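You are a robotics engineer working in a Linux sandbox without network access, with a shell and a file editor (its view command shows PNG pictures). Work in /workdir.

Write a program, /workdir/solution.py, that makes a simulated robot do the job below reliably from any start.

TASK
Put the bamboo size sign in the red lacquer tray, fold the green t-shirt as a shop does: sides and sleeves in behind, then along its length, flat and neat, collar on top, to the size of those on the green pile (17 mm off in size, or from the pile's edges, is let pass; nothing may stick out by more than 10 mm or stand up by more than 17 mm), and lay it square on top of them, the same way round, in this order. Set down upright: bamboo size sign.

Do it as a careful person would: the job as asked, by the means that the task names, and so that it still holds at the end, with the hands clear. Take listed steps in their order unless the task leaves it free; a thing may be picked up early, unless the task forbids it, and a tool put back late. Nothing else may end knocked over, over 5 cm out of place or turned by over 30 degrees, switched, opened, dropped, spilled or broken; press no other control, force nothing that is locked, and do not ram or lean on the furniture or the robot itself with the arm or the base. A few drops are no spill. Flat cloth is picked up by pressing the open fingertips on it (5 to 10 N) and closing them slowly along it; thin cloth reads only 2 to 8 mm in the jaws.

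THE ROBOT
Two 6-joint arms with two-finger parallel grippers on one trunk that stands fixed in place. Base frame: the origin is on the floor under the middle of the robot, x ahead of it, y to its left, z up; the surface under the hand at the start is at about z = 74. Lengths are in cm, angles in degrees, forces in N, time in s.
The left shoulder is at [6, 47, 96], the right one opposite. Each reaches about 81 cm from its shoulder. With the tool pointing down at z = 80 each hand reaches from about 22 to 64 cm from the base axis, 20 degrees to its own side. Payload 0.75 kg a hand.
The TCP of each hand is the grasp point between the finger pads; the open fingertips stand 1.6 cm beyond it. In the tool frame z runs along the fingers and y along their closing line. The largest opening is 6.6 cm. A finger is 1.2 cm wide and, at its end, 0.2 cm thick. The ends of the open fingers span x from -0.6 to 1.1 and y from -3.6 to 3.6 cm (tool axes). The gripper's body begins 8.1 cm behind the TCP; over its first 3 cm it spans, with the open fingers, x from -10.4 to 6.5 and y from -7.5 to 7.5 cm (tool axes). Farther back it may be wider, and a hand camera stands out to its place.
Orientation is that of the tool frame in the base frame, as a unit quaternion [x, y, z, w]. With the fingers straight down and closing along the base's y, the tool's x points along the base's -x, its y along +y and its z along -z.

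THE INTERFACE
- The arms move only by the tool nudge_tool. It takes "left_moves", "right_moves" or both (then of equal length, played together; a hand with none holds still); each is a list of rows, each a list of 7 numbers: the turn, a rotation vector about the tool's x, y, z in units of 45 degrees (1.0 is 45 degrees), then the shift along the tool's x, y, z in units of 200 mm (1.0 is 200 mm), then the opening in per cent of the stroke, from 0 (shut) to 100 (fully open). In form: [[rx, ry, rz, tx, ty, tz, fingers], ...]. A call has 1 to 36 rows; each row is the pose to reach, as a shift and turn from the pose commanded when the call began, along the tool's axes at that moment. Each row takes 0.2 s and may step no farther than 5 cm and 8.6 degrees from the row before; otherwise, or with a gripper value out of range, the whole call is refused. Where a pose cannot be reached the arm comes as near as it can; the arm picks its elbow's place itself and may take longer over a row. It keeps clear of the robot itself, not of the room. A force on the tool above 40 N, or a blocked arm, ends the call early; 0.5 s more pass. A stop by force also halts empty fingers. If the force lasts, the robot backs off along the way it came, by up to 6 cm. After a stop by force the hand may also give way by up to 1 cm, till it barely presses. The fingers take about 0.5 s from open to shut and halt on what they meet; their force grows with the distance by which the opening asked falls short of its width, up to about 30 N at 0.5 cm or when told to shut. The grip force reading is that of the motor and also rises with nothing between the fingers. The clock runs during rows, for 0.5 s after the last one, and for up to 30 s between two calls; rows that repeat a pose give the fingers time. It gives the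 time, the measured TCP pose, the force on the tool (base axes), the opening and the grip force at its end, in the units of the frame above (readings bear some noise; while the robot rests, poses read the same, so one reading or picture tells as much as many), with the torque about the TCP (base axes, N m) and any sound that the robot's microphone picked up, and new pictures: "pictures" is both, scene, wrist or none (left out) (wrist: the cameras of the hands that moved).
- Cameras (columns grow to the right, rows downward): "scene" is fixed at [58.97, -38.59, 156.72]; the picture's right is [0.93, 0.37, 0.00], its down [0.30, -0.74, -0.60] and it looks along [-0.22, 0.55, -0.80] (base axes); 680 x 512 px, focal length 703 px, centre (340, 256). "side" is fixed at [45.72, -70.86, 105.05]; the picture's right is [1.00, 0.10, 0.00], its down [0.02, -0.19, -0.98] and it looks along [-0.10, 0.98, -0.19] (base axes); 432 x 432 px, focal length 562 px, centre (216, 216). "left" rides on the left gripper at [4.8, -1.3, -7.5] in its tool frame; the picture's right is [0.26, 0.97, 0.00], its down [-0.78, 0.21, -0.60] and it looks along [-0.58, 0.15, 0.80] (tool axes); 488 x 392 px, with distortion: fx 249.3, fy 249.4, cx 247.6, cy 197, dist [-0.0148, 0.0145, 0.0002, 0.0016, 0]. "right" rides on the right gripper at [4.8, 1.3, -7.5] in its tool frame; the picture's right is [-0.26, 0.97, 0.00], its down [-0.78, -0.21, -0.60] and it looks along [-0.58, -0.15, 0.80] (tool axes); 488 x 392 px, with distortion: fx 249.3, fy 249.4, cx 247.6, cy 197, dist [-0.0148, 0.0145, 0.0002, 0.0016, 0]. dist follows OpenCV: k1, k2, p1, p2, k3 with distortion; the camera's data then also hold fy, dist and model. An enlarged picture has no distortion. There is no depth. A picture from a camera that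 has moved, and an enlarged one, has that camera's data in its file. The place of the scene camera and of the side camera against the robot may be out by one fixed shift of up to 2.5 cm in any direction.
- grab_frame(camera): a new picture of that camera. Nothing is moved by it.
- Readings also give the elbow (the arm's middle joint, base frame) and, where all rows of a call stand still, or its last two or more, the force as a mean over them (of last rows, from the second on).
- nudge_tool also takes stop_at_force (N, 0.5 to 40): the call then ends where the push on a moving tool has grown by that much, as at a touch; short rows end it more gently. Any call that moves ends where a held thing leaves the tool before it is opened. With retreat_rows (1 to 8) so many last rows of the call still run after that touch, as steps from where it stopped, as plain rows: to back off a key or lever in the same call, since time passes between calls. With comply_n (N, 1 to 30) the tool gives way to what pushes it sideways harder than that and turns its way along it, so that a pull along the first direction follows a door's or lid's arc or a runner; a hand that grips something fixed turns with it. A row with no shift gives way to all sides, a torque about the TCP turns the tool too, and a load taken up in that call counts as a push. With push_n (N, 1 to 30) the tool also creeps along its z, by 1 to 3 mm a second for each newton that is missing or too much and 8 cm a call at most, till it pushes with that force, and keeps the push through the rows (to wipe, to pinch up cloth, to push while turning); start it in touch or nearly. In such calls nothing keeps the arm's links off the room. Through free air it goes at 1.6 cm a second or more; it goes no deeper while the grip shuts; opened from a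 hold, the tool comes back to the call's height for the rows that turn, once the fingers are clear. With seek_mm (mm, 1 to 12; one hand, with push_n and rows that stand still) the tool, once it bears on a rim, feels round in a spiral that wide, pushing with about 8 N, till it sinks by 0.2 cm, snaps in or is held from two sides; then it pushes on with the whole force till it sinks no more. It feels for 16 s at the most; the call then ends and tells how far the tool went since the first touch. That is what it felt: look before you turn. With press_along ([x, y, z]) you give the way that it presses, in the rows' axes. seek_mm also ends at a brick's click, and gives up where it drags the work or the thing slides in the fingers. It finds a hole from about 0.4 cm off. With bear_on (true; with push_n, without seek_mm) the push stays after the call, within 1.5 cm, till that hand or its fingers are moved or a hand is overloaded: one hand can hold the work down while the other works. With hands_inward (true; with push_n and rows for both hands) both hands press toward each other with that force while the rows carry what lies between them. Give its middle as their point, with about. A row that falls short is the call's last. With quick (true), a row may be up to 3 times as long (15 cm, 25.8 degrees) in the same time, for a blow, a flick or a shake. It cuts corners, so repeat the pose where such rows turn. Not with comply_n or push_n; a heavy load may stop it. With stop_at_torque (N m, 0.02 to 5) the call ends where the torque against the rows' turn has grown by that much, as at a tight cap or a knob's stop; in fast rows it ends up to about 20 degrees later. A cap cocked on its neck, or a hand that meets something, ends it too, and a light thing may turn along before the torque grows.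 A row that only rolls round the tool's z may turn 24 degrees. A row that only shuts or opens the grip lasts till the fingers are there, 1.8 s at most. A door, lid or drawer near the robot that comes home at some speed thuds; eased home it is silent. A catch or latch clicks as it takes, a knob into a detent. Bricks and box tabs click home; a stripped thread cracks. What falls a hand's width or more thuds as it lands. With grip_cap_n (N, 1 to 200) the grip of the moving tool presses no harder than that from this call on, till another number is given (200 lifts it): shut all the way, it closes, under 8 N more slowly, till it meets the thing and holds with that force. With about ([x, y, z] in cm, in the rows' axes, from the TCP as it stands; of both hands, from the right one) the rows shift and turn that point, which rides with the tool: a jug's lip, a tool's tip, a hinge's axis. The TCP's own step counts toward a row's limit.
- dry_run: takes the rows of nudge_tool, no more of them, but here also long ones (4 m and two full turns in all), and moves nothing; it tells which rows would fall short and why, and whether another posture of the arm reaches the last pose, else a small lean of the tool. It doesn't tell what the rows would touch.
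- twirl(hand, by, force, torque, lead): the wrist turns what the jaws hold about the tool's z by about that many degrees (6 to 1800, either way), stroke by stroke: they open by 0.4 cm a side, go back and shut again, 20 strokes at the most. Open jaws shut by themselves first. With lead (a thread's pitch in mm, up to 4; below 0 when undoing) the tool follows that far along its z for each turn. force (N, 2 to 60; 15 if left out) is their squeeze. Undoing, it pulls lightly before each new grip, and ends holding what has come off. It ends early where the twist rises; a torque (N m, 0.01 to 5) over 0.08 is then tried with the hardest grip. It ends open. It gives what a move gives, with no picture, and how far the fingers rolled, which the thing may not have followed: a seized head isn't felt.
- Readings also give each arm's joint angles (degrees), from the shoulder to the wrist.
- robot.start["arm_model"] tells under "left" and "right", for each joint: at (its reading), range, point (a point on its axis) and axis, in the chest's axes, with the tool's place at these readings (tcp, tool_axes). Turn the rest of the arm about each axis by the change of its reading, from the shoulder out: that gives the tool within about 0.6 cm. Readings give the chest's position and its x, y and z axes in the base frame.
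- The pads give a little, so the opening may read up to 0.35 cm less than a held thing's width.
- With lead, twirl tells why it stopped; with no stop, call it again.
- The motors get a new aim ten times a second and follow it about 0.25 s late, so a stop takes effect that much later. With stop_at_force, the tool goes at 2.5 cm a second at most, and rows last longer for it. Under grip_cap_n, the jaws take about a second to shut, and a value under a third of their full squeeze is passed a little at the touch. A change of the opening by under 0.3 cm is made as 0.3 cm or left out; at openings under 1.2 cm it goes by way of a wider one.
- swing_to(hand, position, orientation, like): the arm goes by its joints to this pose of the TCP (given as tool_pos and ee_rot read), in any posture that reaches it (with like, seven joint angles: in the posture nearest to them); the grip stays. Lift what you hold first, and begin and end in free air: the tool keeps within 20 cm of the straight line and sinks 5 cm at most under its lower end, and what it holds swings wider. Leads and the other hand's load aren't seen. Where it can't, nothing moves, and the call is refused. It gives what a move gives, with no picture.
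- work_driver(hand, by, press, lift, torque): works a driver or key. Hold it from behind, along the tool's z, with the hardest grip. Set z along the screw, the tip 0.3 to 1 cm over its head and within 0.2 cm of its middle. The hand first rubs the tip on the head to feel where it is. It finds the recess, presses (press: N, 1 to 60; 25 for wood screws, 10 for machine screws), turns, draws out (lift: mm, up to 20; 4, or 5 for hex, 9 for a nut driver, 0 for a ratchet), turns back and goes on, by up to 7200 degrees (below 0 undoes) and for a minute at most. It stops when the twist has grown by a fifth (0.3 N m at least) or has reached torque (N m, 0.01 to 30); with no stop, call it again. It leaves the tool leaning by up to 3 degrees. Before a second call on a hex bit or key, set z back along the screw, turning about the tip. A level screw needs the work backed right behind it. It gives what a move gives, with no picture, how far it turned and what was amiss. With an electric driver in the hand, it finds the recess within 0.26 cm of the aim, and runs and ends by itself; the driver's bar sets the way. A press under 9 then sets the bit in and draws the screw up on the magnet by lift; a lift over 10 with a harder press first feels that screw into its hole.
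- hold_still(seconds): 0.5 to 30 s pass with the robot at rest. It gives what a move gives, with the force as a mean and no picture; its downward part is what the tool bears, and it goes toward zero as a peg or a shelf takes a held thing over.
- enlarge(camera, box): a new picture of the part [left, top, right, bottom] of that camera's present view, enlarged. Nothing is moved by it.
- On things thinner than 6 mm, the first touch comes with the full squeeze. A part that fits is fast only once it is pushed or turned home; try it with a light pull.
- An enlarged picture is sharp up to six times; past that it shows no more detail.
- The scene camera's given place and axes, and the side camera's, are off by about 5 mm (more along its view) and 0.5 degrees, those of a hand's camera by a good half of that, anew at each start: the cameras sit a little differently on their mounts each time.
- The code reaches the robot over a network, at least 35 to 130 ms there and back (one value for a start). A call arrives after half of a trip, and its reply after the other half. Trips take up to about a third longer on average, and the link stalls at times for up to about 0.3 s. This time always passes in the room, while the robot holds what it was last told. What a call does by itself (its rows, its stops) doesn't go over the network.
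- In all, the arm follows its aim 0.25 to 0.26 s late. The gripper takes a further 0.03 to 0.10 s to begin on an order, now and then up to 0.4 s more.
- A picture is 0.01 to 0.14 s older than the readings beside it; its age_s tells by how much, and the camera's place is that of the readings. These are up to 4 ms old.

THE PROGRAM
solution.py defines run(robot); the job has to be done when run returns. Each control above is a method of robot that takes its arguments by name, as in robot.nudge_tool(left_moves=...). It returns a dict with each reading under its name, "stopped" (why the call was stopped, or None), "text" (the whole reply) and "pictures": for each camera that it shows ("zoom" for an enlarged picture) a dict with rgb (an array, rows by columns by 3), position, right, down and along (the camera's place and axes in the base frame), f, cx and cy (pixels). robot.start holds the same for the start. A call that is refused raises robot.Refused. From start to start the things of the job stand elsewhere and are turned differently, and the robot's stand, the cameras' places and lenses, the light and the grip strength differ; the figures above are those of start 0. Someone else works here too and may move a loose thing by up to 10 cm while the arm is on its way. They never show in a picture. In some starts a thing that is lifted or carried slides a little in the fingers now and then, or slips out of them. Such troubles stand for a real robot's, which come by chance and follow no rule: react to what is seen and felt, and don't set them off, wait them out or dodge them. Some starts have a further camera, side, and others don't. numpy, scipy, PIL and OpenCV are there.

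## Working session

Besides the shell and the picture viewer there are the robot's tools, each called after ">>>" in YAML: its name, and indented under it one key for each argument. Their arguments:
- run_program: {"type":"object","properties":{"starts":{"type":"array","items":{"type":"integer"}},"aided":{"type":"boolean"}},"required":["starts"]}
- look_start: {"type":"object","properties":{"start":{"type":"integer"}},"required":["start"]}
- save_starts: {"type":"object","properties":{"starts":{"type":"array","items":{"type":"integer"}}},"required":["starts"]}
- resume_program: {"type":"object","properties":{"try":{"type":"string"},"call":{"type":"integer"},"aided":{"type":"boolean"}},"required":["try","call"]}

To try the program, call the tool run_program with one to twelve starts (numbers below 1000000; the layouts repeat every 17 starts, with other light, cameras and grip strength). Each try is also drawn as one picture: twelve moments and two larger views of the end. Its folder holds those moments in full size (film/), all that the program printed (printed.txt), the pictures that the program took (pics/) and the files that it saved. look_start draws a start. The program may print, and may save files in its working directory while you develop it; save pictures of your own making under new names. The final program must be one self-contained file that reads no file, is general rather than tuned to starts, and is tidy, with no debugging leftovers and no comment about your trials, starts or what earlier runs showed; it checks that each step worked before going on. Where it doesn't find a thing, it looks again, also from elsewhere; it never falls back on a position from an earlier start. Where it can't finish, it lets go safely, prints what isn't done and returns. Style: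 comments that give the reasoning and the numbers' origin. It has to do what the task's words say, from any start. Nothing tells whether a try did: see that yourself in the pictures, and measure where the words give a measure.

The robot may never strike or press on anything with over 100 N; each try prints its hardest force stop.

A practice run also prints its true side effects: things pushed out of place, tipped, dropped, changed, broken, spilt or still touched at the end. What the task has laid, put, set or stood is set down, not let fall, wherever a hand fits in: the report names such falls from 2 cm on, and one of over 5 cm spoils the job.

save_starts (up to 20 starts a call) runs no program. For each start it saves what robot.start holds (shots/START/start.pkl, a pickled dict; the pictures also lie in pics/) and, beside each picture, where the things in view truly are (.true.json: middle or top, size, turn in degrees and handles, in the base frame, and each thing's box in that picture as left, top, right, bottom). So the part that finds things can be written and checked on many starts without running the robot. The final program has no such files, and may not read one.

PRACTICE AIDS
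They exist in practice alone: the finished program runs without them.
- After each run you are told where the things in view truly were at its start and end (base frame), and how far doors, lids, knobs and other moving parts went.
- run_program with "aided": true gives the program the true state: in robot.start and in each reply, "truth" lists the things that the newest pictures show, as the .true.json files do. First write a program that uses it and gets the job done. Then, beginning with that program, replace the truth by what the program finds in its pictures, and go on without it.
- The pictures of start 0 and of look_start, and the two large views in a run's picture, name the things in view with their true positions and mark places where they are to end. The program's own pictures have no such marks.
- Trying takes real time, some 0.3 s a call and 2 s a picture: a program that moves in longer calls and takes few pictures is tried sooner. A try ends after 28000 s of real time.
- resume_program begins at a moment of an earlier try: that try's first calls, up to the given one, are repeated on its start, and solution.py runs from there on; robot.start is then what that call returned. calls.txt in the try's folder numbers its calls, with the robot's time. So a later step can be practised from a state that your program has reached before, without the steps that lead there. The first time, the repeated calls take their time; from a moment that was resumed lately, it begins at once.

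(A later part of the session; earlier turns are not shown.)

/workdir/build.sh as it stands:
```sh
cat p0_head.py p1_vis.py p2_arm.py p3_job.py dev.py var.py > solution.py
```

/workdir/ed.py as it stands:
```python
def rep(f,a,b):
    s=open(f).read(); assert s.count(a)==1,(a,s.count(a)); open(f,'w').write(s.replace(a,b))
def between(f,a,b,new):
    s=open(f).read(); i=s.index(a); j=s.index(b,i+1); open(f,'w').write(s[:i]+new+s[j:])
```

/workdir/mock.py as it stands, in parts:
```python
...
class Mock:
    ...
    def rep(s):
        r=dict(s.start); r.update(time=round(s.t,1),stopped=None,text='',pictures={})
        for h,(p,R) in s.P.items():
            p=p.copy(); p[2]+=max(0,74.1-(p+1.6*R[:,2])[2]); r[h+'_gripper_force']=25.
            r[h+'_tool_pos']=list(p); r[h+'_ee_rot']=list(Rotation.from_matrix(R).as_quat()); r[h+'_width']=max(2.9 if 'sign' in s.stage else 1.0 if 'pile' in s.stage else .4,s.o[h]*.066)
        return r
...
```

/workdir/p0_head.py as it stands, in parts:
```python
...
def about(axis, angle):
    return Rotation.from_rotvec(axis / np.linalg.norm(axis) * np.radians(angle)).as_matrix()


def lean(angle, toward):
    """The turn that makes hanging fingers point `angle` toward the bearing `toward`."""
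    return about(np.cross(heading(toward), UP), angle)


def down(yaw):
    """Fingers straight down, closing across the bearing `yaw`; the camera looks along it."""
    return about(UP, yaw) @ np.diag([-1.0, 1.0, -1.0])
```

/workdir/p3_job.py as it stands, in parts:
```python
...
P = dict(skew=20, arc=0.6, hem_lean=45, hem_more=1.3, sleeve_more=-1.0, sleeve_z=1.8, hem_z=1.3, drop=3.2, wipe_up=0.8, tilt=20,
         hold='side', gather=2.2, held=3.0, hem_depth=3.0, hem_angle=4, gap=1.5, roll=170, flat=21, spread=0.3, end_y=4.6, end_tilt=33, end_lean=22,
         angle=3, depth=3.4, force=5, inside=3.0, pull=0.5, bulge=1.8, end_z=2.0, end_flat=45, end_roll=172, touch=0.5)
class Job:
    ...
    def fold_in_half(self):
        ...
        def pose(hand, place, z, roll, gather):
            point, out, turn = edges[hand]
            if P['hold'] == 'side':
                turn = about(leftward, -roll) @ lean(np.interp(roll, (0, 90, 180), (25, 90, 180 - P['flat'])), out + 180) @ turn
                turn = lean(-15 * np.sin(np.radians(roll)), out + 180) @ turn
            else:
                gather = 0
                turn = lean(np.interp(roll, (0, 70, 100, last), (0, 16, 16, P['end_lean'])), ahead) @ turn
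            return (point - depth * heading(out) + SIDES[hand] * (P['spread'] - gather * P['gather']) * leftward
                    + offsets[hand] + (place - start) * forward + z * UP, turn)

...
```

```bash
cd /workdir && sed -n 252,285p p3_job.py; cat p1_vis.py
```

```text
        self.slide({"left": shirt.point(along, 16), "right": shirt.point(8, -10)}, {"left": -70, "right": 20}, centre, stages, LAYER)
        self.look()
        note('shirt', search(self.views, shirt, range(60, 121, 5), step=1), adjust(self.views, [shirt], self.pile), shirt.pose)

    def fold_first_side(self):
        """Lift the shirt by the near fold line and lay it on its face, away from the robot."""
        top = self.shirt_part(lambda along, across: (along > 29) & (across > -8))
        hem = self.shirt_part(lambda along, across: (along < 9) & (across > -17))
        # The folded edge comes to lie 1.25 and 0.6 cm inside the pinches: the bend takes this much.
        points = {"left": top.point(39, STRIP_WIDTH / 2 + 1.25), "right": hem.point(3.5, HEM_WIDTH / 2 + 0.6)}
        turns = {"left": down(top.yaw - 180), "right": down(hem.yaw)}
        outline = cloth_outline(self.views, self.pile, TABLE + 0.25, TABLE + 0.25)
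        self.pinch({hand: within_reach(hand, points[hand] + LAYER * UP, turns[hand]) for hand in HANDS}, [outline, *self.pile])
        self.check_grip(HANDS, 0.26)
        # The cloth hangs 36 cm. The path keeps it taut, so that it is drawn flat as it lands.
        ys, turns = {"left": 11, "right": -25.8}, {"left": down(-90), "right": down(90)}
        self.carry({hand: [(at(self.arms.aim[hand][0], TABLE + 4), turns[hand]), (vec(points[hand][0], ys[hand], TABLE + 17), turns[hand])]
                    + [(vec(x, ys[hand], TABLE + z), turns[hand]) for x, z in ((29, 32), (23.5, 39))] for hand in HANDS}, speed=18)
        path = ((25, 36), (31.5, 28.5), (39, 23.5), (47.5, 17), (54.5, 9.5), (58.5, 4), (61, 1.5))
        self.carry({hand: [(vec(x, ys[hand], TABLE + z), lean(np.interp(x, (45, 61), (0, 16)), 0) @ turns[hand]) for x, z in path]
                    for hand in HANDS}, speed=14)
        self.arms.move({hand: [(None, None, 2.4)] for hand in HANDS})
        snap('side')
        self.carry({hand: [(vec(x, ys[hand], TABLE + z), lean(32, 0) @ turns[hand]) for x, z in ((63.5, 2.4), (63, 9))] for hand in HANDS})
        self.shirt.pose = vec(62 - STRIP_WIDTH / 2, ys["right"] - 3.2, 90)
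        self.look()

    def fold_second_side(self):
        """Fold the near side over, by its cuff and its hem corner, to the pile's width."""
        arms = self.arms
        sleeve = self.shirt_part(lambda along, across: across > 17)
        body = self.shirt_part(lambda along, across: (along < 23) & (across > 0))
        outline = cloth_outline(self.views, self.pile, TABLE + 0.3, TABLE + 0.4)
        far = side_of(cloth_outline(self.views, self.pile, TABLE + 0.6, TABLE + 1.1), body, -90, 1, 41)
# ---------------------------------------------------------------- seeing

def mirrored(half):
    """A closed anticlockwise outline from its left half, listed from the hem to the neck."""
    return [(a, -b) for a, b in half] + half[-2::-1]


def rectangle(length, width):
    return mirrored([(-length / 2, 0), (-length / 2, width / 2), (length / 2, width / 2), (length / 2, 0)])


# Measured outlines. The shirt's is (along, across) from the middle of its hem: hem
# corner, armpit, both ends of the cuff, shoulder seam, collar.
SHIRT = mirrored([(0, 0), (0, 16.55), (26.4, 16.55), (24.8, 20.7), (33.7, 26.0), (34.85, 25.1),
                  (40.4, 15.6), (44.25, 6.5), (45.3, 5.35), (44.35, 3.2), (43.8, 0)])
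# A shirt of the pile, from its middle, with its collar ahead; it is 22.9 x 18.9 x 2.1 overall.
FOLDED = [(-11.05, 0), (-10.6, -8.2), (-7.7, -9.0), (-1.4, -9.2), (8.6, -8.9), (9.6, -5.7), (10.8, -5.0),
          (9.7, -2.7), (9.3, 0), (9.7, 2.7), (10.9, 5.1), (9.9, 5.9), (8.6, 8.8), (5.5, 9.3), (-1.4, 9.25),
          (-5.9, 8.7), (-8.9, 8.55), (-10.5, 7.7), (-11.05, 0)]
FOLDED_LENGTH, FOLDED_WIDTH = 22.9, 18.9
PILE_TOP = TABLE + 4.2
SIGN_LENGTH, SIGN_THICKNESS, SIGN_HEIGHT = 9.0, 3.0, 5.5
TRAY_LENGTH, TRAY_WIDTH, TRAY_RIM, TRAY_FLOOR = 15.6, 10.0, 1.3, 0.5


class Shape:
    """An upright prism of one colour: outline points with outward normals, heights, a pose."""

    def __init__(self, colour, points, normals, levels, pose=(0, 0, 0)):
        self.colour, self.points, self.normals, self.levels = colour, points, normals, levels
        self.pose = vec(*pose)
        self.tree = cKDTree(points)

    @classmethod
    def polygon(cls, colour, corners, levels):
        points, normals = [], []
        for p, q in zip(np.array(corners), np.array(corners[1:])):
            length = np.linalg.norm(q - p)
            steps = int(length / 0.15) + 1
            points += [p + (q - p) * (k + 0.5) / steps for k in range(steps)]
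            normals += [vec(q[1] - p[1], p[0] - q[0]) / length] * steps
        return cls(colour, np.array(points), np.array(normals), levels)

    def part(self, wanted=lambda along, across: along < np.inf):
        """A copy, with only the stretch of the outline that is wanted."""
        keep = wanted(*self.points.T)
        return Shape(self.colour, self.points[keep], self.normals[keep], self.levels, self.pose)

    @property
    def yaw(self):
        return self.pose[2]

    def point(self, along=0.0, across=0.0, z=TABLE):
        return at(self.pose, z) + along * heading(self.yaw) + across * heading(self.yaw + 90)

    def local(self, points):
        return (points[..., :2] - self.pose[:2]) @ self.axes()

    def axes(self):
        c, s, _ = heading(self.yaw)
        return np.array([[c, -s], [s, c]])

    def graze(self, origin, rays):
        """How far each ray passes outside the prism (0 on its silhouette), where, the normal
        there, and how far that place lies beside the nearest stretch of the outline."""
        reach = (np.array(self.levels)[:, None] - origin[2]) / rays[:, 2]
        hits = origin + reach[..., None] * rays
        local = self.local(hits)
        distance, nearest = self.tree.query(local)
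        normals = self.normals[nearest]
        outward = ((local - self.points[nearest]) * normals).sum(-1)
        best = np.argmin(np.copysign(distance, outward), 0), np.arange(len(rays))
        beside = np.sqrt(np.maximum(distance[best] ** 2 - outward[best] ** 2, 0))
        return outward[best], hits[best], normals[best] @ self.axes().T, beside


def table_colour(picture):
    """The grey of the table and wall in this camera, which gives its colour cast and brightness."""
    rgb = picture["rgb"][::4, ::4].reshape(-1, 3).astype(np.float32)
    grey = rgb[np.ptp(rgb, axis=1) < 0.18 * rgb.max(1)]
    return np.median(grey[grey[:, 1] > 0.65 * np.percentile(grey[:, 1], 90)], 0)


class View:
    """A picture sorted into colours, with its camera.

    `error` is how far the camera truly lies from where it is read: a shift, and a turn about
    `pivot`. It is expected within `spread` (cm, degrees) of the value first given.
    """

    def __init__(self, picture, grey, pivot, spread, error=None):
        self.picture, self.pivot = picture, pivot
        self.spread = np.repeat(spread, 3)
        self.expected = np.zeros(6) if error is None else error
        self.error = self.expected.copy()
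        self.lens = np.array([[picture["f"], 0, picture["cx"] - 0.5],
                              [0, picture.get("fy", picture["f"]), picture["cy"] - 0.5], [0, 0, 1]])
        self.distortion = np.array(picture.get("dist", np.zeros(5)), float)
        r, g, b = cv2.split(cv2.GaussianBlur(picture["rgb"].astype(np.float32), (0, 0), 0.9) / grey)
        # Each threshold lies about halfway between the thing and the table. Of the warm
        # colours, the lacquer has a hue of 0.06, the tea towel 0.14 and the bamboo 0.6.
        warm = (r - b) / (r + 0.06) - 0.27
        hue = (g - b) / np.maximum(r - b, 0.02)
        self.strength = {"green": (g - np.maximum(r, (r + b) / 2)) / (g + 0.06) - 0.11,
                         "red": warm, "wood": warm}
        self.masks = {"green": self.cleaned(self.strength["green"] > 0),
                      "red": self.cleaned((warm > 0) & (cv2.medianBlur(hue, 5) < 0.11)),
                      "wood": self.cleaned((warm > 0) & (hue > 0.42))}
        self.white = (np.minimum(r, b) > 0.9) & (self.strength["green"] < 0)
        # The robot is black, and hides what is behind it.
        dark = (np.maximum(r, g) < 0.48) & ~self.masks["green"] & ~self.masks["red"] & ~self.masks["wood"]
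        dark = cv2.morphologyEx(dark.astype(np.uint8), cv2.MORPH_OPEN, np.ones((5, 5)))
        self.hidden = cv2.dilate(dark, np.ones((9, 9))) > 0
        self.hidden[:3] = self.hidden[-3:] = self.hidden[:, :3] = self.hidden[:, -3:] = True
        self.traced = {}

    @staticmethod
    def cleaned(mask):
        """The mask without specks and holes (the print, the label)."""
        mask = cv2.morphologyEx(mask.astype(np.uint8), cv2.MORPH_OPEN, np.ones((3, 3)))
        contours = cv2.findContours(mask, cv2.RETR_EXTERNAL, cv2.CHAIN_APPROX_NONE)[0]
        large = [c for c in contours if cv2.contourArea(c) > 120]
        return cv2.drawContours(np.zeros_like(mask), large, -1, 1, -1) > 0

    def camera(self):
        """The camera's corrected place, and its axes as columns."""
        turn = cv2.Rodrigues(np.radians(self.error[3:]))[0]
        axes = np.column_stack([self.picture[k] for k in ("right", "down", "along")])
        return self.pivot + self.error[:3] + turn @ (self.picture["position"] - self.pivot), turn @ axes

    def unproject(self, pixels):
        """Rays through pixels, in the camera's axes."""
        if not len(pixels):
            return np.zeros((0, 3))
        flat = cv2.undistortPoints(np.array(pixels, float)[:, None], self.lens, self.distortion)[:, 0]
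        return np.column_stack([flat, np.ones(len(flat))])

    def trace(self, colour):
        """Rays through the unhidden edge of a colour, and through the pixels just outside it."""
        if colour not in self.traced:
            mask = self.masks[colour].astype(np.uint8)
            edge, outside = [np.zeros((0, 2))], [np.zeros((0, 2))]
            for contour in cv2.findContours(mask, cv2.RETR_EXTERNAL, cv2.CHAIN_APPROX_NONE)[0]:
                p = contour[:, 0]
                out = (np.roll(p, -4, 0) - np.roll(p, 4, 0))[:, ::-1] * vec(-1, 1)
                out /= np.maximum(np.linalg.norm(out, axis=1, keepdims=True), 1e-6)
                keep = ~self.hidden[p[:, 1], p[:, 0]] & (np.arange(len(p)) % 2 == 0)
                p, out = p[keep], out[keep]
                q = np.rint(p + out).astype(int)
                here, there = (self.strength[colour][s[:, 1], s[:, 0]] for s in (p, q))
                p = p + (q - p) * np.clip(here / np.maximum(here - there, 1e-3), 0, 1)[:, None]
                edge.append(p)
                outside.append(p + out)
            edge, outside = self.unproject(np.vstack(edge)), self.unproject(np.vstack(outside))
            falling = edge @ self.camera()[1][2] < -0.3 * np.linalg.norm(edge, axis=1)
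            self.traced[colour] = edge[falling], outside[falling]
        return self.traced[colour]

    def on_plane(self, rays, z):
        origin, axes = self.camera()
        rays = rays @ axes.T
        return origin[:2] + rays[:, :2] * ((z - origin[2]) / rays[:, 2])[:, None]

    def evidence(self, colour, points):
        """For each point: 1 if it shows the colour, -1 if another, 0 if it isn't seen."""
        origin, axes = self.camera()
        seen = (points - origin) @ axes @ self.lens.T
        depth = np.maximum(seen[..., 2], 1e-3)
        rows, columns = self.hidden.shape
        u = np.clip(np.rint(seen[..., 0] / depth), 0, columns - 1).astype(int)
        v = np.clip(np.rint(seen[..., 1] / depth), 0, rows - 1).astype(int)
        return np.where(self.hidden[v, u], 0, np.where(self.masks[colour][v, u], 1, -1))


def search(views, shape, yaws, step=0.5):
    """Set the shape to the place on the table that matches it best; return the match (1 at most)."""
    x, y = np.meshgrid(np.arange(-15, 110, step), np.arange(-75, 95, step), indexing="ij")
    grid = np.stack([x, y, np.full_like(x, np.mean(shape.levels))], -1)
    votes = np.array([v.evidence(shape.colour, grid) for v in views])
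    seen = (votes.sum(0) / np.maximum(np.abs(votes).sum(0), 1)).astype(np.float32)
    middle = (shape.points.min(0) + shape.points.max(0)) / 2
    border = round(2.5 / step)
    half = int(np.linalg.norm(shape.points - middle, axis=1).max() / step) + border
    best = -np.inf, None
    for yaw in yaws:
        shape.pose = vec(0, 0, yaw)
        outline = np.rint((shape.points - middle) @ shape.axes().T / step + half).astype(np.int32)
        inside = cv2.fillPoly(np.zeros((2 * half + 1,) * 2, np.float32), [outline[:, ::-1].copy()], 1)
        around = cv2.dilate(inside, np.ones((2 * border + 1,) * 2)) - inside
        match = cv2.matchTemplate(seen, (inside / inside.sum() - around / around.sum()) / 2, cv2.TM_CCORR)
        i, j = np.unravel_index(match.argmax(), match.shape)
        if match[i, j] > best[0]:
            best = match[i, j], vec(*(grid[i + half, j + half, :2] - shape.axes() @ middle), yaw)
    shape.pose = best[1]
    return best[0]


def adjust(views, free, fixed=(), scales=(3, 1.5, 0.8, 0.4, 0.2, 0.15), drift=(10, 10, 30)):
    """Move the free shapes and the cameras till the silhouettes meet the edges in the pictures.

    Gauss-Newton steps with Cauchy weights of a shrinking scale (cm); `drift` is how far the
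    shapes are expected to move. Returns the share of each shape's outline that edges confirm.
    """
    shapes = [*free, *fixed]
    first = [s.pose.copy() for s in free]
    spread = np.concatenate([v.spread for v in views] + [drift] * len(free))
    confirmed = {}
    for scale in np.repeat(scales, 3):
        offset = np.concatenate([v.error - v.expected for v in views] + [s.pose - p for s, p in zip(free, first)])
        matrix, slope = np.diag(spread ** -2.0), offset / spread ** 2
        confirmed = {s: [np.full((1, 2), 1e3)] for s in shapes}
        for i, view in enumerate(views):
            origin, axes = view.camera()
            for colour in {s.colour for s in shapes}:
                rays = view.trace(colour)[0] @ axes.T
                if not len(rays):
                    continue
                alike = [s for s in shapes if s.colour == colour]
                grazes = [s.graze(origin, rays) for s in alike]
                owner = np.argmin([np.copysign(np.hypot(g[0], g[3]), g[0]) for g in grazes], 0)
                for k, (shape, (miss, hit, normal, beside)) in enumerate(zip(alike, grazes)):
                    use = (owner == k) & (beside < 0.4) & (np.abs(miss) < 3 * scale)
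                    miss, hit, normal, ray = miss[use], hit[use], normal[use], rays[use]
                    push = np.column_stack([normal, -(normal * ray[:, :2]).sum(1) / ray[:, 2]])
                    jacobian = np.zeros((len(miss), len(spread)))
                    jacobian[:, 6 * i:6 * i + 3] = push
                    jacobian[:, 6 * i + 3:6 * i + 6] = np.radians(np.cross(hit - view.pivot, push))
                    if shape in free:
                        j = 6 * len(views) + 3 * free.index(shape)
                        arm = hit[:, :2] - shape.pose[:2]
                        jacobian[:, j:j + 2] = -normal
                        jacobian[:, j + 2] = np.radians(arm[:, 1] * normal[:, 0] - arm[:, 0] * normal[:, 1])
                    # Neighbouring edge points err together, so each counts as if 0.4 cm uncertain.
                    weight = 1 / (1 + (miss / scale) ** 2) / (0.4 ** 2 + (3 * scale) ** 2) / (push ** 2).sum(1)
                    matrix += jacobian.T @ (jacobian * weight[:, None])
                    slope += jacobian.T @ (weight * miss)
                    confirmed[shape].append(shape.local(hit))
        step = -np.linalg.solve(matrix, slope)
        for i, view in enumerate(views):
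            view.error += step[6 * i:6 * i + 6]
        for shape, change in zip(free, step[6 * len(views):].reshape(-1, 3)):
            shape.pose += change
    return [np.mean(cKDTree(np.vstack(confirmed[s])).query(s.points)[0] < 0.7) for s in shapes]


def flat_shirt():
    return Shape.polygon("green", SHIRT, [TABLE + 0.25])


def folded_shirt(top):
    return Shape.polygon("green", FOLDED, [top - 1.6, top - 0.6])


def tray_shape():
    return Shape.polygon("red", rectangle(TRAY_LENGTH, TRAY_WIDTH), [TABLE, TABLE + TRAY_RIM])


def sign_shape(foot):
    return Shape.polygon("wood", rectangle(SIGN_LENGTH, SIGN_THICKNESS), foot + np.linspace(0, SIGN_HEIGHT, 12))


def cloth_outline(views, pile, low, high):
    """The edge of the cloth as it lies, without the pile. A camera sees an edge that faces it
    at the height `low`, and one that faces away at `high`."""
    points, normals = [], []
    for view in views:
        edge, outside = view.trace("green")
        origin, axes = view.camera()
        clear = np.ones(len(edge), bool)
        for shirt in pile:
            miss, _, _, beside = shirt.graze(origin, edge @ axes.T)
            clear &= (miss > 0) & (np.hypot(miss, beside) > 1.5)
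        edge, outside = edge[clear], outside[clear]
        foot = view.on_plane(edge, low)
        normal = view.on_plane(outside, low) - foot
        # Perspective keeps tangents, not normals, so the normal is found from the tangent.
        along = edge + np.cross(UP, outside - edge)
        tangent = view.on_plane(along, low) - foot
        normal -= tangent * ((normal * tangent).sum(1) / (tangent ** 2).sum(1).clip(1e-12))[:, None]
        normal /= np.linalg.norm(normal, axis=1, keepdims=True).clip(1e-9)
        facing = ((origin[:2] - foot) * normal).sum(1) > 0
        points.append(np.where(facing[:, None], foot, view.on_plane(edge, high)))
        normals.append(normal)
    if sum(map(len, points)) < 50:
        raise Failed("the t-shirt is not in sight")
    return Shape("green", np.vstack(points), np.vstack(normals), [low, high])


def lay_along(shape, outline, reach=8, swing=28):
    """Move the shape, by up to `reach` cm and `swing` degrees, to where it best follows the outline."""
    tree = cKDTree(np.hstack([outline.points, 2 * outline.normals]))
    shifts = np.mgrid[-reach:reach + 1, -reach:reach + 1].reshape(2, -1).T
    middle = shape.points.mean(0)
    places, first = shape.point(*middle)[:2] + shifts, shape.yaw
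    best = np.inf, None
    for twist in range(-swing, swing + 1, 4):
        shape.pose[2] = first + twist
        points = places[:, None] + (shape.points[::7] - middle) @ shape.axes().T
        normals = np.broadcast_to(2 * shape.normals[::7] @ shape.axes().T, points.shape)
        misses = tree.query(np.concatenate([points, normals], -1), distance_upper_bound=1.5)[0].clip(0, 1.5)
        # Of equal fits, the nearest is taken.
        costs = misses.mean(1) + 0.005 * np.hypot(*shifts.T) + 0.001 * abs(twist)
        if costs.min() < best[0]:
            best = costs.min(), vec(*(places[costs.argmin()] - shape.axes() @ middle), shape.yaw)
    shape.pose = best[1]


def side_of(outline, frame, facing, start, end):
    """The straight side of an outline whose normal is `facing` degrees from the frame's axis, as
    its distance from the frame's origin at both ends of the stretch from `start` to `end`.

    The stretch is counted along the frame's axis for a long side, and across it for an end."""
    out = heading(frame.yaw + facing)[:2]
    position = frame.local(outline.points)[:, 0 if facing % 180 else 1]
    use = (outline.normals @ out > 0.75) & (position > start) & (position < end)
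    if use.sum() < 5:
        raise Failed("an edge of the t-shirt is not where it should be")
    share = (position[use] - start) / (end - start) - 0.5
    distance = (outline.points[use] - frame.pose[:2]) @ out
    level, rise = np.median(distance), 0.0
    for scale in (1.5, 1, 0.6, 0.4, 0.4):
        weight = 1 / (1 + ((distance - level - rise * share) / scale) ** 2)
        basis = np.column_stack([np.ones_like(share), share])
        level, rise = np.linalg.solve(basis.T @ (basis * weight[:, None]) + np.diag([0, 0.05]),
                                      basis.T @ (weight * distance))
    return vec(level - rise / 2, level + rise / 2)
```

```bash
cd /workdir && cat mock.py; J=fold_in_halfr python3 mock.py q 44; J=fold_in_halfr python3 mock.py q 6
```

```text
"""stand-in with drawn pictures: catches exceptions, refused rows, joint limits and near collisions before a slow real run"""
import os,sys,numpy as np,cv2,kin,itertools
from c2 import *
def box(x,y,z,n=(3,3,2)): return np.array(list(itertools.product(*[np.linspace(*r,k) for r,k in zip((x,y,z),n)])))
BODY=np.vstack([box((-2.5,2.5),(-7.5,7.5),(-11.1,-8.1),(3,7,2)),box((3.5,6.5),(-2.3,2.3),(-9.5,-7)),box((-10.4,-3),(-2.5,2.5),(-14,-8.1),(4,3,3)),box((-3.5,3.5),(-3,3),(-21,-11),(3,3,4))])
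class Mock:
    class Refused(Exception): pass
    def __init__(s,i):
        s.start=start(i); s.t=0; s.o={h:100 for h in HANDS}; s.T=true_shapes(truth(i)); s.stage=''; s.worst={}
        s.P={h:(np.array(s.start[h+'_tool_pos'],float),Rotation.from_quat(s.start[h+'_ee_rot']).as_matrix()) for h in HANDS}; s.P0=dict(s.P)
        s.J={h:kin.joints(h,*s.P[h]) for h in HANDS}; s.wall=round((s.T[1].pose[0]-33.3)/5)*5+72.5
        s.fing={h:cv2.morphologyEx((s.start['pictures'][h]['rgb'].max(2)<70).astype(np.uint8),cv2.MORPH_OPEN,np.ones((7,7)))>0 for h in HANDS}
        for h in HANDS: s.fing[h][:100]=0
    def rep(s):
        r=dict(s.start); r.update(time=round(s.t,1),stopped=None,text='',pictures={})
        for h,(p,R) in s.P.items():
            p=p.copy(); p[2]+=max(0,74.1-(p+1.6*R[:,2])[2]); r[h+'_gripper_force']=25.
            r[h+'_tool_pos']=list(p); r[h+'_ee_rot']=list(Rotation.from_matrix(R).as_quat()); r[h+'_width']=max(2.9 if 'sign' in s.stage else 1.0 if 'pile' in s.stage else .4,s.o[h]*.066)
        return r
    def low(s,k,v):
        k=(s.stage,k); s.worst[k]=min(s.worst.get(k,1e9),v)
        if os.environ.get('K')==' '.join(k) and v<2.5: print(k[1],round(v,1),*[((p+1.6*R[:,2]).round(1).tolist(),R[:,2].round(2).tolist()) for p,R in s.P.values()])
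    def check(s,hands):
        B={h:s.P[h][0]+BODY@s.P[h][1].T for h in HANDS}
        s.low('hands',cKDTree(B['left']).query(B['right'])[0].min()-1)
        for h in hands:
            p,R=s.P[h]; j=kin.joints(h,p,R); alt=j+[0,0,0,180,-2*j[4],180]
            C=[s.J[h]+wrap(x-s.J[h]) for x in (j,alt)]; j=min(C,key=lambda x:abs(x-s.J[h]).sum())
            os.environ.get('J')==s.stage+h[0] and print(j.round(),(p+1.6*R[:,2]).round(1),R[:,2].round(2)); s.low(h[0]+' jump',(45-abs(j-s.J[h]).max())/5); s.J[h]=j
            s.low(h[0]+' j4',(175-abs(j[3]))/4); s.low(h[0]+' j6',(175-abs(j[5]))/4); s.low(h[0]+' j5',min(126-j[4],j[4]+105)/2); s.low(h[0]+' sing',abs(j[4])/5)
            s.low(h[0]+' reach',G['spare_reach'](h,p+1.6*R[:,2],R)+1.2)
            b=B[h]; s.low(h[0]+' table',b[:,2].min()-74); s.low(h[0]+' wall',s.wall-b[:,0].max()); s.low(h[0]+' platform',np.maximum(b[:,0]-17.5,b[:,2]-83.3).min())
            for n,t,d,z in (('pile',s.T[1],(12,10.5),78.2),('sign',s.T[4],(4.5,1.5),s.T[4].levels[-1])):
                s.low(h[0]+' '+n,np.maximum((abs(t.local(b))-d).max(1),b[:,2]-z).min())
    def nudge_tool(s,left_moves=None,right_moves=None,quick=False,**kw):
        k=3 if quick else 1; M={h:m for h,m in (('left',left_moves),('right',right_moves)) if m is not None}; P0=dict(s.P)
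        n,=set(map(len,M.values())); assert 1<=n<=36
        for i in range(n):
            for h in M:
                m=np.array(M[h][i]); p0,R0=P0[h]; p=p0+R0@m[3:6]*20; R=R0@Rotation.from_rotvec(m[:3]*np.pi/4).as_matrix()
                assert np.linalg.norm(p-s.P[h][0])<=5*k and np.degrees(Rotation.from_matrix(R.T@s.P[h][1]).magnitude())<=8.6*k,'row too long'
                s.P[h]=(p,R); s.o[h]=m[6]
            s.check(M)
        if 'push_n' in kw and 'sign' not in s.stage:
            for h in M:
                p,R=s.P[h]; s.P[h]=(p+R[:,2]*(74.1-.11*kw['push_n']-(p+1.6*R[:,2])[2])/R[2,2],R)
        s.t+=.2*n+.6; return s.rep()
    def grab_frame(s,camera):
        pic=dict(s.start['pictures'][camera])
        if camera in HANDS:
            M=s.P[camera][1]@s.P0[camera][1].T; pic['position']=s.P[camera][0]+M@(pic['position']-s.P0[camera][0])
            for k in('right','down','along'): pic[k]=M@pic[k]
        im=np.full_like(pic['rgb'],160); A=np.column_stack([pic[k] for k in('right','down','along')])
        for t in (s.T[3],s.T[2],s.T[1],s.T[0],s.T[4]):
            for z in np.linspace(t.levels[0],t.levels[-1],12):
                d=(np.column_stack([t.points@t.axes().T+t.pose[:2],np.full(len(t.points),z)])-pic['position'])@A; d=d[d[:,2]>1]
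                if len(d)>2: cv2.fillPoly(im,[np.int32((d[:,:2]/d[:,2:]*pic['f']+[pic['cx']-.5,pic['cy']-.5])*8)],{'green':(75,130,90),'red':(130,50,45),'wood':(190,150,90)}[t.colour],shift=3)
        if camera in HANDS: im[s.fing[camera]]=35
        pic['rgb']=im; r=s.rep(); r['pictures']={camera:pic}; return r
    def hold_still(s,seconds): s.t+=seconds; return s.rep()
    def swing_to(s,hand,position,orientation,like=None): s.P[hand]=(np.array(position),Rotation.from_quat(orientation).as_matrix()); s.t+=1; return s.rep()
    def advance(s,job):
        T=s.T; pile=T[1]
        def cut(lo,hi,pose): T[0]=Shape.polygon('green',[p for k,p in enumerate([(a,np.clip(b,lo,hi)) for a,b in flat_shirt().points[::3]]) ] and dedupe([(a,np.clip(b,lo,hi)) for a,b in flat_shirt().points[::3]]),[74.4]); T[0].pose=vec(*pose)
        if s.moved<3: return
        if s.stage=='move_sign': T[4]=sign_shape(74.5); T[4].pose=T[3].pose
        if s.stage=='turn_shirt': T[0].pose=vec(job.middle,-30.5,88)
        if s.stage=='fold_first_side': cut(-9.4,30,(52.6,-29,91))
        if s.stage=='fold_second_side': cut(-9.4,9.4,(52.6,-29,91))
        if s.stage=='turn_strip': cut(-9.4,9.4,(61 if G['P']['hold']=='side' else 54.2,-0.7,179))
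        if s.stage=='fold_in_half': T[0]=folded_shirt(76.6); T[0].pose=job.shirt.pose+[.5,.5,2]
        if s.stage=='lay_on_pile': T[0]=folded_shirt(80.8); T[0].pose=pile.pose
def dedupe(P): return [p for p,q in zip(P,[(1e9,1e9)]+P) if np.hypot(p[0]-q[0],p[1]-q[1])>.01]
if __name__=='__main__':
  for i in map(int,sys.argv[2:]):
    G={}; exec(compile(open('solution.py').read(),'solution.py','exec'),G); G['startno']=lambda:i; G['STOP_AT']=None; m=Mock(i%17); m.moved=0
    if sys.argv[1]=='q': G['_log']=lambda *a: sys.exit(a[0][-700:]) if 'Traceback' in str(a[0]) else None
    st,lk,nt=G['stage'],G['Job'].look,m.nudge_tool
    def stage(job,name): m.stage=name; m.moved=0; st(job,name)
    def look(job,*a,**k): m.advance(job); return lk(job,*a,**k)
    def nudge(**k): m.moved+=1; return nt(**k)
    G['stage']=stage; G['Job'].look=look; m.nudge_tool=nudge
    G['run'](m); print(i,'sim time',round(m.t),{' '.join(k):round(float(v),1) for k,v in m.worst.items() if v<1.8})
[ 20.  73.  62.   2.  98. -44.] [ 42.9 -32.4 109. ] [ 0.03  0.05 -1.  ]
[ 24.  67.  65.   4.  87. -27.] [ 45.7 -27.7 104. ] [ 0.07  0.1  -0.99]
[ 28.  60.  64.   4.  76. -11.] [ 48.6 -23.1  98.9] [ 0.11  0.13 -0.98]
[32. 52. 61.  0. 67.  8.] [ 51.4 -18.5  93.9] [ 0.2   0.13 -0.97]
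[36. 41. 53. -5. 61. 27.] [ 54.3 -13.8  88.9] [ 0.28  0.1  -0.96]
[ 40.  26.  36. -12.  63.  46.] [57.2 -9.2 83.9] [ 0.34  0.06 -0.94]
[ 40.  24.  38. -12.  60.  47.] [57.2 -9.2 81.5] [ 0.34  0.06 -0.94]
[ 40.  23.  39. -12.  57.  48.] [57.2 -9.2 79.2] [ 0.34  0.06 -0.94]
[ 40.  21.  39. -13.  54.  48.] [57.2 -9.2 76.9] [ 0.34  0.06 -0.94]
[ 40.  21.  39. -13.  54.  48.] [57.2 -9.2 76.9] [ 0.34  0.06 -0.94]
[ 40.  20.  41. -13.  53.  49.] [56.9 -9.3 76. ] [ 0.34  0.06 -0.94]
[ 40.  20.  42. -13.  51.  49.] [56.7 -9.3 75.1] [ 0.34  0.06 -0.94]
[ 40.  20.  42. -13.  51.  49.] [56.7 -9.3 75.1] [ 0.34  0.06 -0.94]
[ 40.  20.  42. -13.  51.  49.] [56.7 -9.3 75.1] [ 0.34  0.06 -0.94]
[ 40.  20.  42. -13.  51.  49.] [56.7 -9.3 75.1] [ 0.34  0.06 -0.94]
[ 40.  20.  42. -13.  51.  49.] [56.7 -9.3 75.1] [ 0.34  0.06 -0.94]
[ 40.  20.  42. -13.  51.  49.] [56.7 -9.3 75.1] [ 0.34  0.06 -0.94]
[ 40.  20.  42. -13.  51.  49.] [56.7 -9.3 75.1] [ 0.34  0.06 -0.94]
[ 40.  20.  42. -13.  51.  49.] [56.7 -9.3 75.1] [ 0.34  0.06 -0.94]
[ 41.  15.  36. -13.  53.  49.] [57.2 -8.3 73.6] [ 0.34  0.06 -0.94]
[ 41.  15.  34. -13.  54.  49.] [57.2 -7.9 73.6] [ 0.34  0.06 -0.94]
[ 41.  14.  32. -13.  55.  49.] [57.3 -7.5 73.6] [ 0.34  0.06 -0.94]
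[ 41.  12.  30. -13.  56.  50.] [57.3 -7.  73.5] [ 0.34  0.06 -0.94]
[ 42.  11.  27. -13.  57.  50.] [57.3 -6.6 73.5] [ 0.34  0.06 -0.94]
[ 42.  10.  25. -13.  59.  50.] [57.3 -6.2 73.5] [ 0.34  0.06 -0.94]
[40. 17. 38. -7. 46. 48.] [57.2 -6.3 73.9] [ 0.35  0.18 -0.92]
[38. 21. 47.  2. 36. 42.] [57.2 -6.3 74.2] [ 0.35  0.3  -0.89]
[36. 23. 54. 16. 28. 31.] [57.2 -6.4 74.4] [ 0.35  0.41 -0.84]
[34. 24. 59. 38. 22. 11.] [57.2 -6.5 74.7] [ 0.36  0.52 -0.78]
[ 32.  25.  63.  66.  21. -16.] [57.2 -6.6 74.9] [ 0.36  0.62 -0.7 ]
[35. 29. 67. 48. 16. -2.] [56.7 -6.8 76.9] [ 0.42  0.54 -0.73]
[37. 33. 69. 17. 13. 26.] [56.2 -7.  79. ] [ 0.49  0.45 -0.75]
[37. 36. 74. 49.  6. -9.] [56.1 -7.  80.6] [ 0.54  0.51 -0.67]
[ 37.  38.  79. 127.   7. -91.] [56.  -6.9 82.2] [ 0.58  0.56 -0.59]
[  36.   39.   82.  149.   14. -116.] [55.9 -6.9 83.8] [ 0.61  0.61 -0.51]
[  36.   40.   85.  154.   22. -125.] [55.8 -6.9 85.4] [ 0.63  0.65 -0.42]
[  35.   41.   87.  155.   29. -130.] [55.7 -6.9 87. ] [ 0.64  0.7  -0.33]
[  33.   42.   88.  147.   35. -127.] [55.6 -6.9 89.3] [ 0.6   0.76 -0.25]
[  31.   42.   87.  140.   41. -126.] [55.6 -6.9 91.6] [ 0.55  0.82 -0.18]
[  29.   43.   85.  133.   46. -125.] [55.5 -6.9 93.9] [ 0.48  0.87 -0.11]
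[  27.   43.   83.  127.   51. -124.] [55.4 -6.9 96.2] [ 0.41  0.91 -0.05]
[  25.   42.   79.  121.   57. -123.] [55.3 -6.9 98.5] [0.33 0.94 0.01]
[  23.   41.   74.  116.   62. -122.] [ 55.3  -6.9 100.8] [0.24 0.97 0.06]
[  23.   38.   72.  113.   66. -125.] [54.8 -6.9 99.2] [0.17 0.98 0.07]
[  22.   34.   70.  111.   71. -127.] [54.3 -6.9 97.6] [0.1  0.99 0.08]
[  22.   31.   66.  108.   74. -129.] [53.8 -6.9 96. ] [0.03 1.   0.09]
[  22.   29.   64.  103.   79. -132.] [52.  -6.7 94.9] [-0.08  0.99  0.07]
[  22.   27.   61.   98.   83. -135.] [50.1 -6.4 93.7] [-0.19  0.98  0.04]
[  22.   25.   58.   93.   86. -137.] [48.3 -6.2 92.6] [-0.3   0.95  0.01]
[  23.   23.   56.   88.   89. -140.] [46.5 -6.  91.5] [-0.4   0.92 -0.03]
[  25.   23.   53.   83.   90. -143.] [45.  -5.7 90.1] [-0.47  0.88 -0.11]
[  26.   22.   52.   77.   91. -146.] [43.5 -5.4 88.8] [-0.53  0.83 -0.18]
[  28.   22.   50.   72.   91. -148.] [42.1 -5.1 87.4] [-0.58  0.77 -0.26]
[  29.   22.   49.   67.   90. -151.] [40.6 -4.7 86. ] [-0.62  0.71 -0.35]
[  31.   23.   50.   62.   88. -153.] [39.9 -4.6 84.6] [-0.61  0.66 -0.43]
[  33.   24.   51.   57.   86. -155.] [39.1 -4.5 83.2] [-0.6   0.61 -0.52]
[  34.   25.   52.   52.   82. -157.] [38.4 -4.3 81.9] [-0.58  0.56 -0.6 ]
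[  36.   26.   54.   48.   79. -158.] [37.7 -4.2 80.5] [-0.55  0.5  -0.67]
[  37.   27.   57.   46.   77. -160.] [37.3 -4.7 79.7] [-0.53  0.48 -0.7 ]
[  37.   28.   59.   45.   74. -161.] [37.  -5.3 78.8] [-0.51  0.47 -0.72]
[  37.   29.   62.   43.   72. -162.] [36.6 -5.8 78. ] [-0.49  0.45 -0.75]
[  38.   30.   65.   42.   69. -163.] [36.3 -6.4 77.2] [-0.47  0.43 -0.77]
[  38.   30.   65.   42.   69. -163.] [36.3 -6.4 77.2] [-0.47  0.43 -0.77]
[  36.   32.   69.   42.   69. -165.] [36.2 -8.2 77.6] [-0.47  0.43 -0.77]
[  35.   34.   72.   42.   69. -167.] [ 36.2 -10.   78. ] [-0.47  0.43 -0.77]
[  34.   37.   73.   41.   71. -166.] [ 36.2 -10.2  80.4] [-0.47  0.43 -0.77]
[  34.   40.   73.   40.   73. -164.] [ 36.2 -10.4  82.8] [-0.47  0.43 -0.77]
[  34.   43.   73.   40.   75. -162.] [ 36.2 -10.7  85.2] [-0.47  0.43 -0.77]
[  35.   49.   78.   35.   68. -144.] [ 36.5 -11.4  86.7] [-0.34  0.42 -0.84]
[  37.   55.   80.   28.   64. -122.] [ 36.9 -12.   88.3] [-0.22  0.36 -0.91]
[ 40.  58.  80.  18.  64. -98.] [ 37.3 -12.7  89.9] [-0.11  0.27 -0.96]
[ 43.  58.  76.   8.  68. -75.] [ 37.6 -13.3  91.4] [-0.04  0.14 -0.99]
[ 46.  57.  70.  -0.  77. -54.] [ 38. -14.  93.] [ 0.  0. -1.]
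[ 43.  62.  72.  -0.  80. -38.] [ 38.  -16.7  96. ] [ 0. -0. -1.]
[ 41.  66.  72.  -0.  84. -22.] [ 38.  -19.3  99. ] [ 0. -0. -1.]
[38. 70. 72. -0. 88. -7.] [ 38. -22. 102.] [ 0. -0. -1.]
[ 33.  73.  71.  -0.  92. -20.] [ 38.5 -25.8 105. ] [ 0. -0. -1.]
[ 28.  76.  68.  -0.  98. -34.] [ 39.  -29.5 108. ] [ 0. -0. -1.]
[ 22.  77.  64.  -0. 103. -47.] [ 39.5 -33.3 111. ] [ 0. -0. -1.]
[ 16.  77.  58.  -0. 109. -62.] [ 40. -37. 114.] [ 0. -0. -1.]
[ 16.  77.  58.  -0. 109. -62.] [ 40. -37. 114.] [ 0. -0. -1.]
[ 16.  77.  58.  -0. 109. -62.] [ 40. -37. 114.] [ 0. -0. -1.]
44 sim time 158 {'fold_second_side l platform': 0.3, 'fold_in_half r jump': -7.3, 'fold_in_half r sing': 1.2, 'fold_in_half r reach': 1.5, 'fold_in_half l jump': -2.1, 'fold_in_half l j6': 1.6, 'fold_in_half l reach': 1.1, 'lay_on_pile l pile': 1.3}
[ 21.  71.  56.  -1. 108. -40.] [ 41.3 -33.9 111. ] [-0.05 -0.04 -1.  ]
[ 24.  64.  53.  -0. 108. -20.] [ 42.7 -30.8 108. ] [-0.11 -0.05 -0.99]
[ 26.  57.  48.   2. 109.  -0.] [ 44.  -27.8 105. ] [-0.18 -0.05 -0.98]
[ 28.  48.  41.   5. 111.  19.] [ 45.3 -24.7 102. ] [-0.23 -0.04 -0.97]
[ 29.  40.  32.   8. 112.  38.] [ 46.6 -21.6  98.9] [-0.29 -0.   -0.96]
[ 28.  35.  29.  16. 108.  55.] [ 48.  -18.5  95.9] [-0.31  0.13 -0.94]
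[28. 32. 30. 22. 99. 71.] [ 49.3 -15.4  92.9] [-0.3   0.26 -0.92]
[28. 30. 34. 27. 88. 85.] [ 50.6 -12.4  89.9] [-0.24  0.38 -0.89]
[29. 29. 39. 31. 76. 98.] [52.  -9.3 86.9] [-0.15  0.48 -0.86]
[ 31.  27.  42.  33.  63. 112.] [53.3 -6.2 83.9] [-0.04  0.55 -0.84]
[ 31.  25.  43.  34.  60. 110.] [53.3 -6.2 81.5] [-0.04  0.55 -0.84]
[ 31.  23.  44.  35.  58. 108.] [53.3 -6.2 79.2] [-0.04  0.55 -0.84]
[ 31.  21.  44.  36.  56. 106.] [53.3 -6.2 76.9] [-0.04  0.55 -0.84]
[ 31.  21.  44.  36.  56. 106.] [53.3 -6.2 76.9] [-0.04  0.55 -0.84]
[ 31.  20.  43.  36.  56. 105.] [53.5 -6.6 76. ] [-0.04  0.55 -0.84]
[ 30.  18.  43.  37.  55. 104.] [53.8 -7.  75.1] [-0.04  0.55 -0.84]
[ 30.  18.  43.  37.  55. 104.] [53.8 -7.  75.1] [-0.04  0.55 -0.84]
[ 30.  18.  43.  37.  55. 104.] [53.8 -7.  75.1] [-0.04  0.55 -0.84]
[ 30.  18.  43.  37.  55. 104.] [53.8 -7.  75.1] [-0.04  0.55 -0.84]
[ 30.  18.  43.  37.  55. 104.] [53.8 -7.  75.1] [-0.04  0.55 -0.84]
[ 30.  18.  43.  37.  55. 104.] [53.8 -7.  75.1] [-0.04  0.55 -0.84]
[ 30.  18.  43.  37.  55. 104.] [53.8 -7.  75.1] [-0.04  0.55 -0.84]
[ 30.  18.  43.  37.  55. 104.] [53.8 -7.  75.1] [-0.04  0.55 -0.84]
[ 32.  18.  45.  38.  53. 104.] [52.7 -6.  73.6] [-0.04  0.55 -0.84]
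[ 32.  18.  46.  38.  52. 103.] [52.3 -6.  73.6] [-0.04  0.55 -0.84]
[ 32.  19.  48.  38.  51. 103.] [51.9 -6.  73.6] [-0.04  0.55 -0.84]
[ 32.  20.  50.  39.  50. 102.] [51.5 -6.  73.5] [-0.04  0.55 -0.84]
[ 33.  21.  51.  39.  50. 102.] [51.  -5.9 73.5] [-0.04  0.55 -0.84]
[ 33.  21.  53.  40.  49. 102.] [50.6 -5.9 73.5] [-0.04  0.55 -0.84]
[ 33.  25.  57.  39.  47. 101.] [50.4 -6.2 75.4] [-0.01  0.55 -0.84]
[ 33.  29.  60.  39.  45. 101.] [50.3 -6.3 77.2] [ 0.02  0.54 -0.84]
[ 34.  32.  62.  38.  44. 101.] [50.1 -6.4 79. ] [ 0.05  0.54 -0.84]
[ 34.  35.  64.  36.  43. 102.] [50.  -6.4 81. ] [ 0.08  0.54 -0.84]
[ 35.  38.  65.  35.  43. 103.] [49.8 -6.4 83. ] [ 0.1   0.54 -0.83]
[ 35.  41.  66.  33.  43. 105.] [49.7 -6.3 85. ] [ 0.13  0.54 -0.83]
[ 36.  43.  67.  31.  43. 106.] [49.6 -6.3 87. ] [ 0.15  0.54 -0.83]
[ 35.  44.  64.  29.  45. 108.] [50.5 -6.4 89. ] [ 0.16  0.54 -0.83]
[ 35.  44.  61.  27.  48. 109.] [51.4 -6.4 90.9] [ 0.18  0.54 -0.82]
[ 35.  44.  57.  26.  50. 111.] [52.3 -6.4 92.9] [ 0.19  0.54 -0.82]
[ 34.  44.  53.  24.  53. 112.] [53.1 -6.5 94.9] [ 0.21  0.54 -0.82]
[ 34.  44.  49.  23.  56. 113.] [54.  -6.5 96.9] [ 0.22  0.54 -0.81]
[ 33.  43.  43.  22.  60. 115.] [54.9 -6.5 98.8] [ 0.23  0.54 -0.81]
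[ 33.  41.  37.  21.  64. 116.] [ 55.8  -6.5 100.8] [ 0.25  0.54 -0.81]
[ 33.  42.  42.  21.  60. 115.] [55.3 -6.5 99.2] [ 0.25  0.54 -0.81]
[ 34.  43.  47.  22.  56. 113.] [54.8 -6.5 97.6] [ 0.25  0.54 -0.81]
[ 34.  44.  51.  23.  53. 112.] [54.3 -6.5 96. ] [ 0.25  0.54 -0.81]
[ 35.  47.  59.  23.  48. 111.] [52.5 -6.4 94.9] [ 0.25  0.54 -0.8 ]
[ 37.  50.  65.  24.  43. 111.] [50.7 -6.4 93.8] [ 0.26  0.54 -0.8 ]
[ 38.  52.  71.  24.  39. 110.] [48.8 -6.3 92.6] [ 0.26  0.54 -0.8 ]
[ 40.  54.  77.  25.  35. 110.] [47.  -6.3 91.5] [ 0.27  0.54 -0.8 ]
[ 41.  54.  81.  26.  31. 109.] [45.5 -6.2 90.1] [ 0.27  0.54 -0.8 ]
[ 42.  55.  86.  27.  27. 108.] [44.  -6.2 88.8] [ 0.28  0.54 -0.8 ]
[ 44.  56.  90.  29.  22. 107.] [42.5 -6.1 87.4] [ 0.29  0.54 -0.79]
[ 46.  56.  93.  31.  18. 105.] [41.1 -6.1 86. ] [ 0.3   0.54 -0.79]
[ 47.  55.  96.  36.  14. 100.] [40.1 -6.  84.2] [ 0.3   0.54 -0.79]
[48. 53. 98. 45. 10. 92.] [39.1 -6.  82.3] [ 0.31  0.54 -0.78]
[ 50.  52. 100.  64.   7.  73.] [38.1 -6.  80.5] [ 0.32  0.53 -0.78]
[ 50.  50. 101.  83.   5.  54.] [37.7 -6.  79.4] [ 0.33  0.53 -0.78]
[ 51.  49. 102. 108.   5.  29.] [37.2 -6.  78.3] [ 0.33  0.53 -0.78]
[ 51.  48. 103. 131.   6.   7.] [36.8 -5.9 77.2] [ 0.33  0.53 -0.78]
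[ 51.  48. 103. 131.   6.   7.] [36.8 -5.9 77.2] [ 0.33  0.53 -0.78]
[ 53.  49. 105. 144.   5.  -5.] [35.3 -5.9 77.6] [ 0.33  0.53 -0.78]
[ 55.  51. 107. 159.   5. -18.] [33.8 -5.8 78. ] [ 0.33  0.53 -0.78]
[ 55.  55. 107. 127.   2.  14.] [33.6 -5.8 80.4] [ 0.33  0.53 -0.78]
[ 56.  58. 107. 213.  -3. -72.] [33.4 -5.8 82.8] [ 0.33  0.53 -0.78]
[ 56.  62. 106. 193.  -7. -51.] [33.2 -5.8 85.2] [ 0.33  0.53 -0.78]
[ 44.  69. 105. 216. -30. -97.] [ 34.1 -10.6  89.4] [ 0.14  0.54 -0.83]
[  35.   72.   96.  211.  -55. -113.] [ 35.1 -15.3  93.7] [-0.05  0.48 -0.87]
[  29.   70.   84.  206.  -78. -127.] [ 36. -20.  98.] [-0.21  0.37 -0.91]
[  27.   69.   77.  200.  -89. -142.] [ 36.7 -22.8 100.7] [-0.25  0.26 -0.93]
[  27.   69.   70.  194.  -98. -159.] [ 37.3 -25.7 103.3] [-0.25  0.14 -0.96]
[  26.   69.   64.  187. -105. -177.] [ 38.  -28.5 106. ] [-0.22  0.02 -0.98]
[  24.   72.   62.  183. -107. -198.] [ 38.7 -31.3 108.7] [-0.15 -0.01 -0.99]
[  21.   74.   60.  181. -108. -219.] [ 39.3 -34.2 111.3] [-0.07 -0.01 -1.  ]
[  16.   77.   58.  180. -109. -242.] [ 40. -37. 114.] [-0. -0. -1.]
[  16.   77.   58.  180. -109. -242.] [ 40. -37. 114.] [-0. -0. -1.]
[  16.   77.   58.  180. -109. -242.] [ 40. -37. 114.] [-0. -0. -1.]
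6 sim time 149 {'fold_second_side l platform': 0.3, 'turn_strip l platform': 1.7, 'fold_in_half l jump': 1.1, 'fold_in_half l sing': 1.1, 'fold_in_half l table': 1.5, 'fold_in_half l pile': 1.7, 'fold_in_half r jump': -8.2, 'fold_in_half r j4': -10.3, 'fold_in_half r j6': -16.7, 'fold_in_half r j5': -2.0, 'fold_in_half r sing': 0.4, 'fold_in_half r table': 1.8, 'lay_on_pile r j4': -34.7, 'lay_on_pile r j6': -16.7, 'lay_on_pile r j5': -2.3, 'lay_on_pile r reach': 1.6}
```

```bash
cd /workdir && python3 - <<'E'
from ed import *
f='p3_job.py'
rep(f,"""                turn = about(leftward, -roll) @ lean(np.interp(roll, (0, 90, 180), (25, 90, 180 - P['flat'])), out + 180) @ turn
""","""                turn = lean(np.interp(roll, (0, 60, 150), (9, 9, P['tilt'])), ahead) @ down(ahead)
                turn = about(leftward, -roll) @ lean(np.interp(roll, (0, 10, 40, 90, 180), (42, 56, 80, 90, 180 - P['flat'])), out + 180) @ turn
""")
rep(f,"end_tilt=33, end_lean=22","end_tilt=33, end_lean=8")
rep(f,"(0, 16, 16, P['end_lean'])","(0, 12, 12, P['end_lean'])")
E
sh build.sh; python3 mock.py q 44 6 51 0 29 50 18 56 39
```

```text
44 sim time 159 {'fold_second_side l platform': 0.3, 'fold_in_half r reach': 1.5, 'fold_in_half l j6': 1.6, 'fold_in_half l reach': 1.1, 'fold_in_half l pile': 1.2, 'lay_on_pile l pile': 1.3}
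6 sim time 149 {'fold_second_side l platform': 0.3, 'turn_strip l platform': 1.7, 'fold_in_half l table': 1.5, 'fold_in_half r table': 1.8, 'lay_on_pile r reach': 1.6}
51 sim time 150 {'move_sign l wall': 1.3, 'fold_second_side l platform': 0.3, 'turn_strip l platform': 1.7, 'fold_in_half l table': 1.0, 'fold_in_half r table': 1.8, 'lay_on_pile hands': 1.8, 'lay_on_pile l pile': 1.6}
0 sim time 150 {'move_sign l wall': 1.3, 'fold_second_side l platform': 0.3, 'turn_strip l platform': 1.7, 'fold_in_half l table': 1.3, 'fold_in_half r table': 1.8, 'lay_on_pile l pile': 1.3}
29 sim time 148 {'fold_second_side l platform': 0.3, 'fold_in_half l table': 1.5, 'fold_in_half l pile': 0.0, 'fold_in_half r table': 1.7, 'lay_on_pile hands': 1.8, 'lay_on_pile r reach': 1.7, 'lay_on_pile l pile': 1.3}
50 sim time 149 {'fold_second_side l platform': 0.3, 'turn_strip l platform': 1.8, 'fold_in_half l pile': 0.8, 'lay_on_pile r reach': 1.8, 'lay_on_pile l pile': 1.2}
18 sim time 159 {'fold_second_side l platform': 0.3, 'fold_in_half r reach': 1.6, 'fold_in_half l j6': 1.5, 'fold_in_half l reach': 1.2, 'lay_on_pile l pile': 1.2}
56 sim time 159 {'fold_second_side l platform': 0.3, 'fold_in_half r reach': 1.0, 'fold_in_half l reach': 0.1, 'lay_on_pile r reach': 1.6, 'lay_on_pile l pile': 1.6}
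39 sim time 160 {'fold_second_side l platform': 0.3, 'fold_in_half l reach': 0.8, 'lay_on_pile r reach': 1.7}
```

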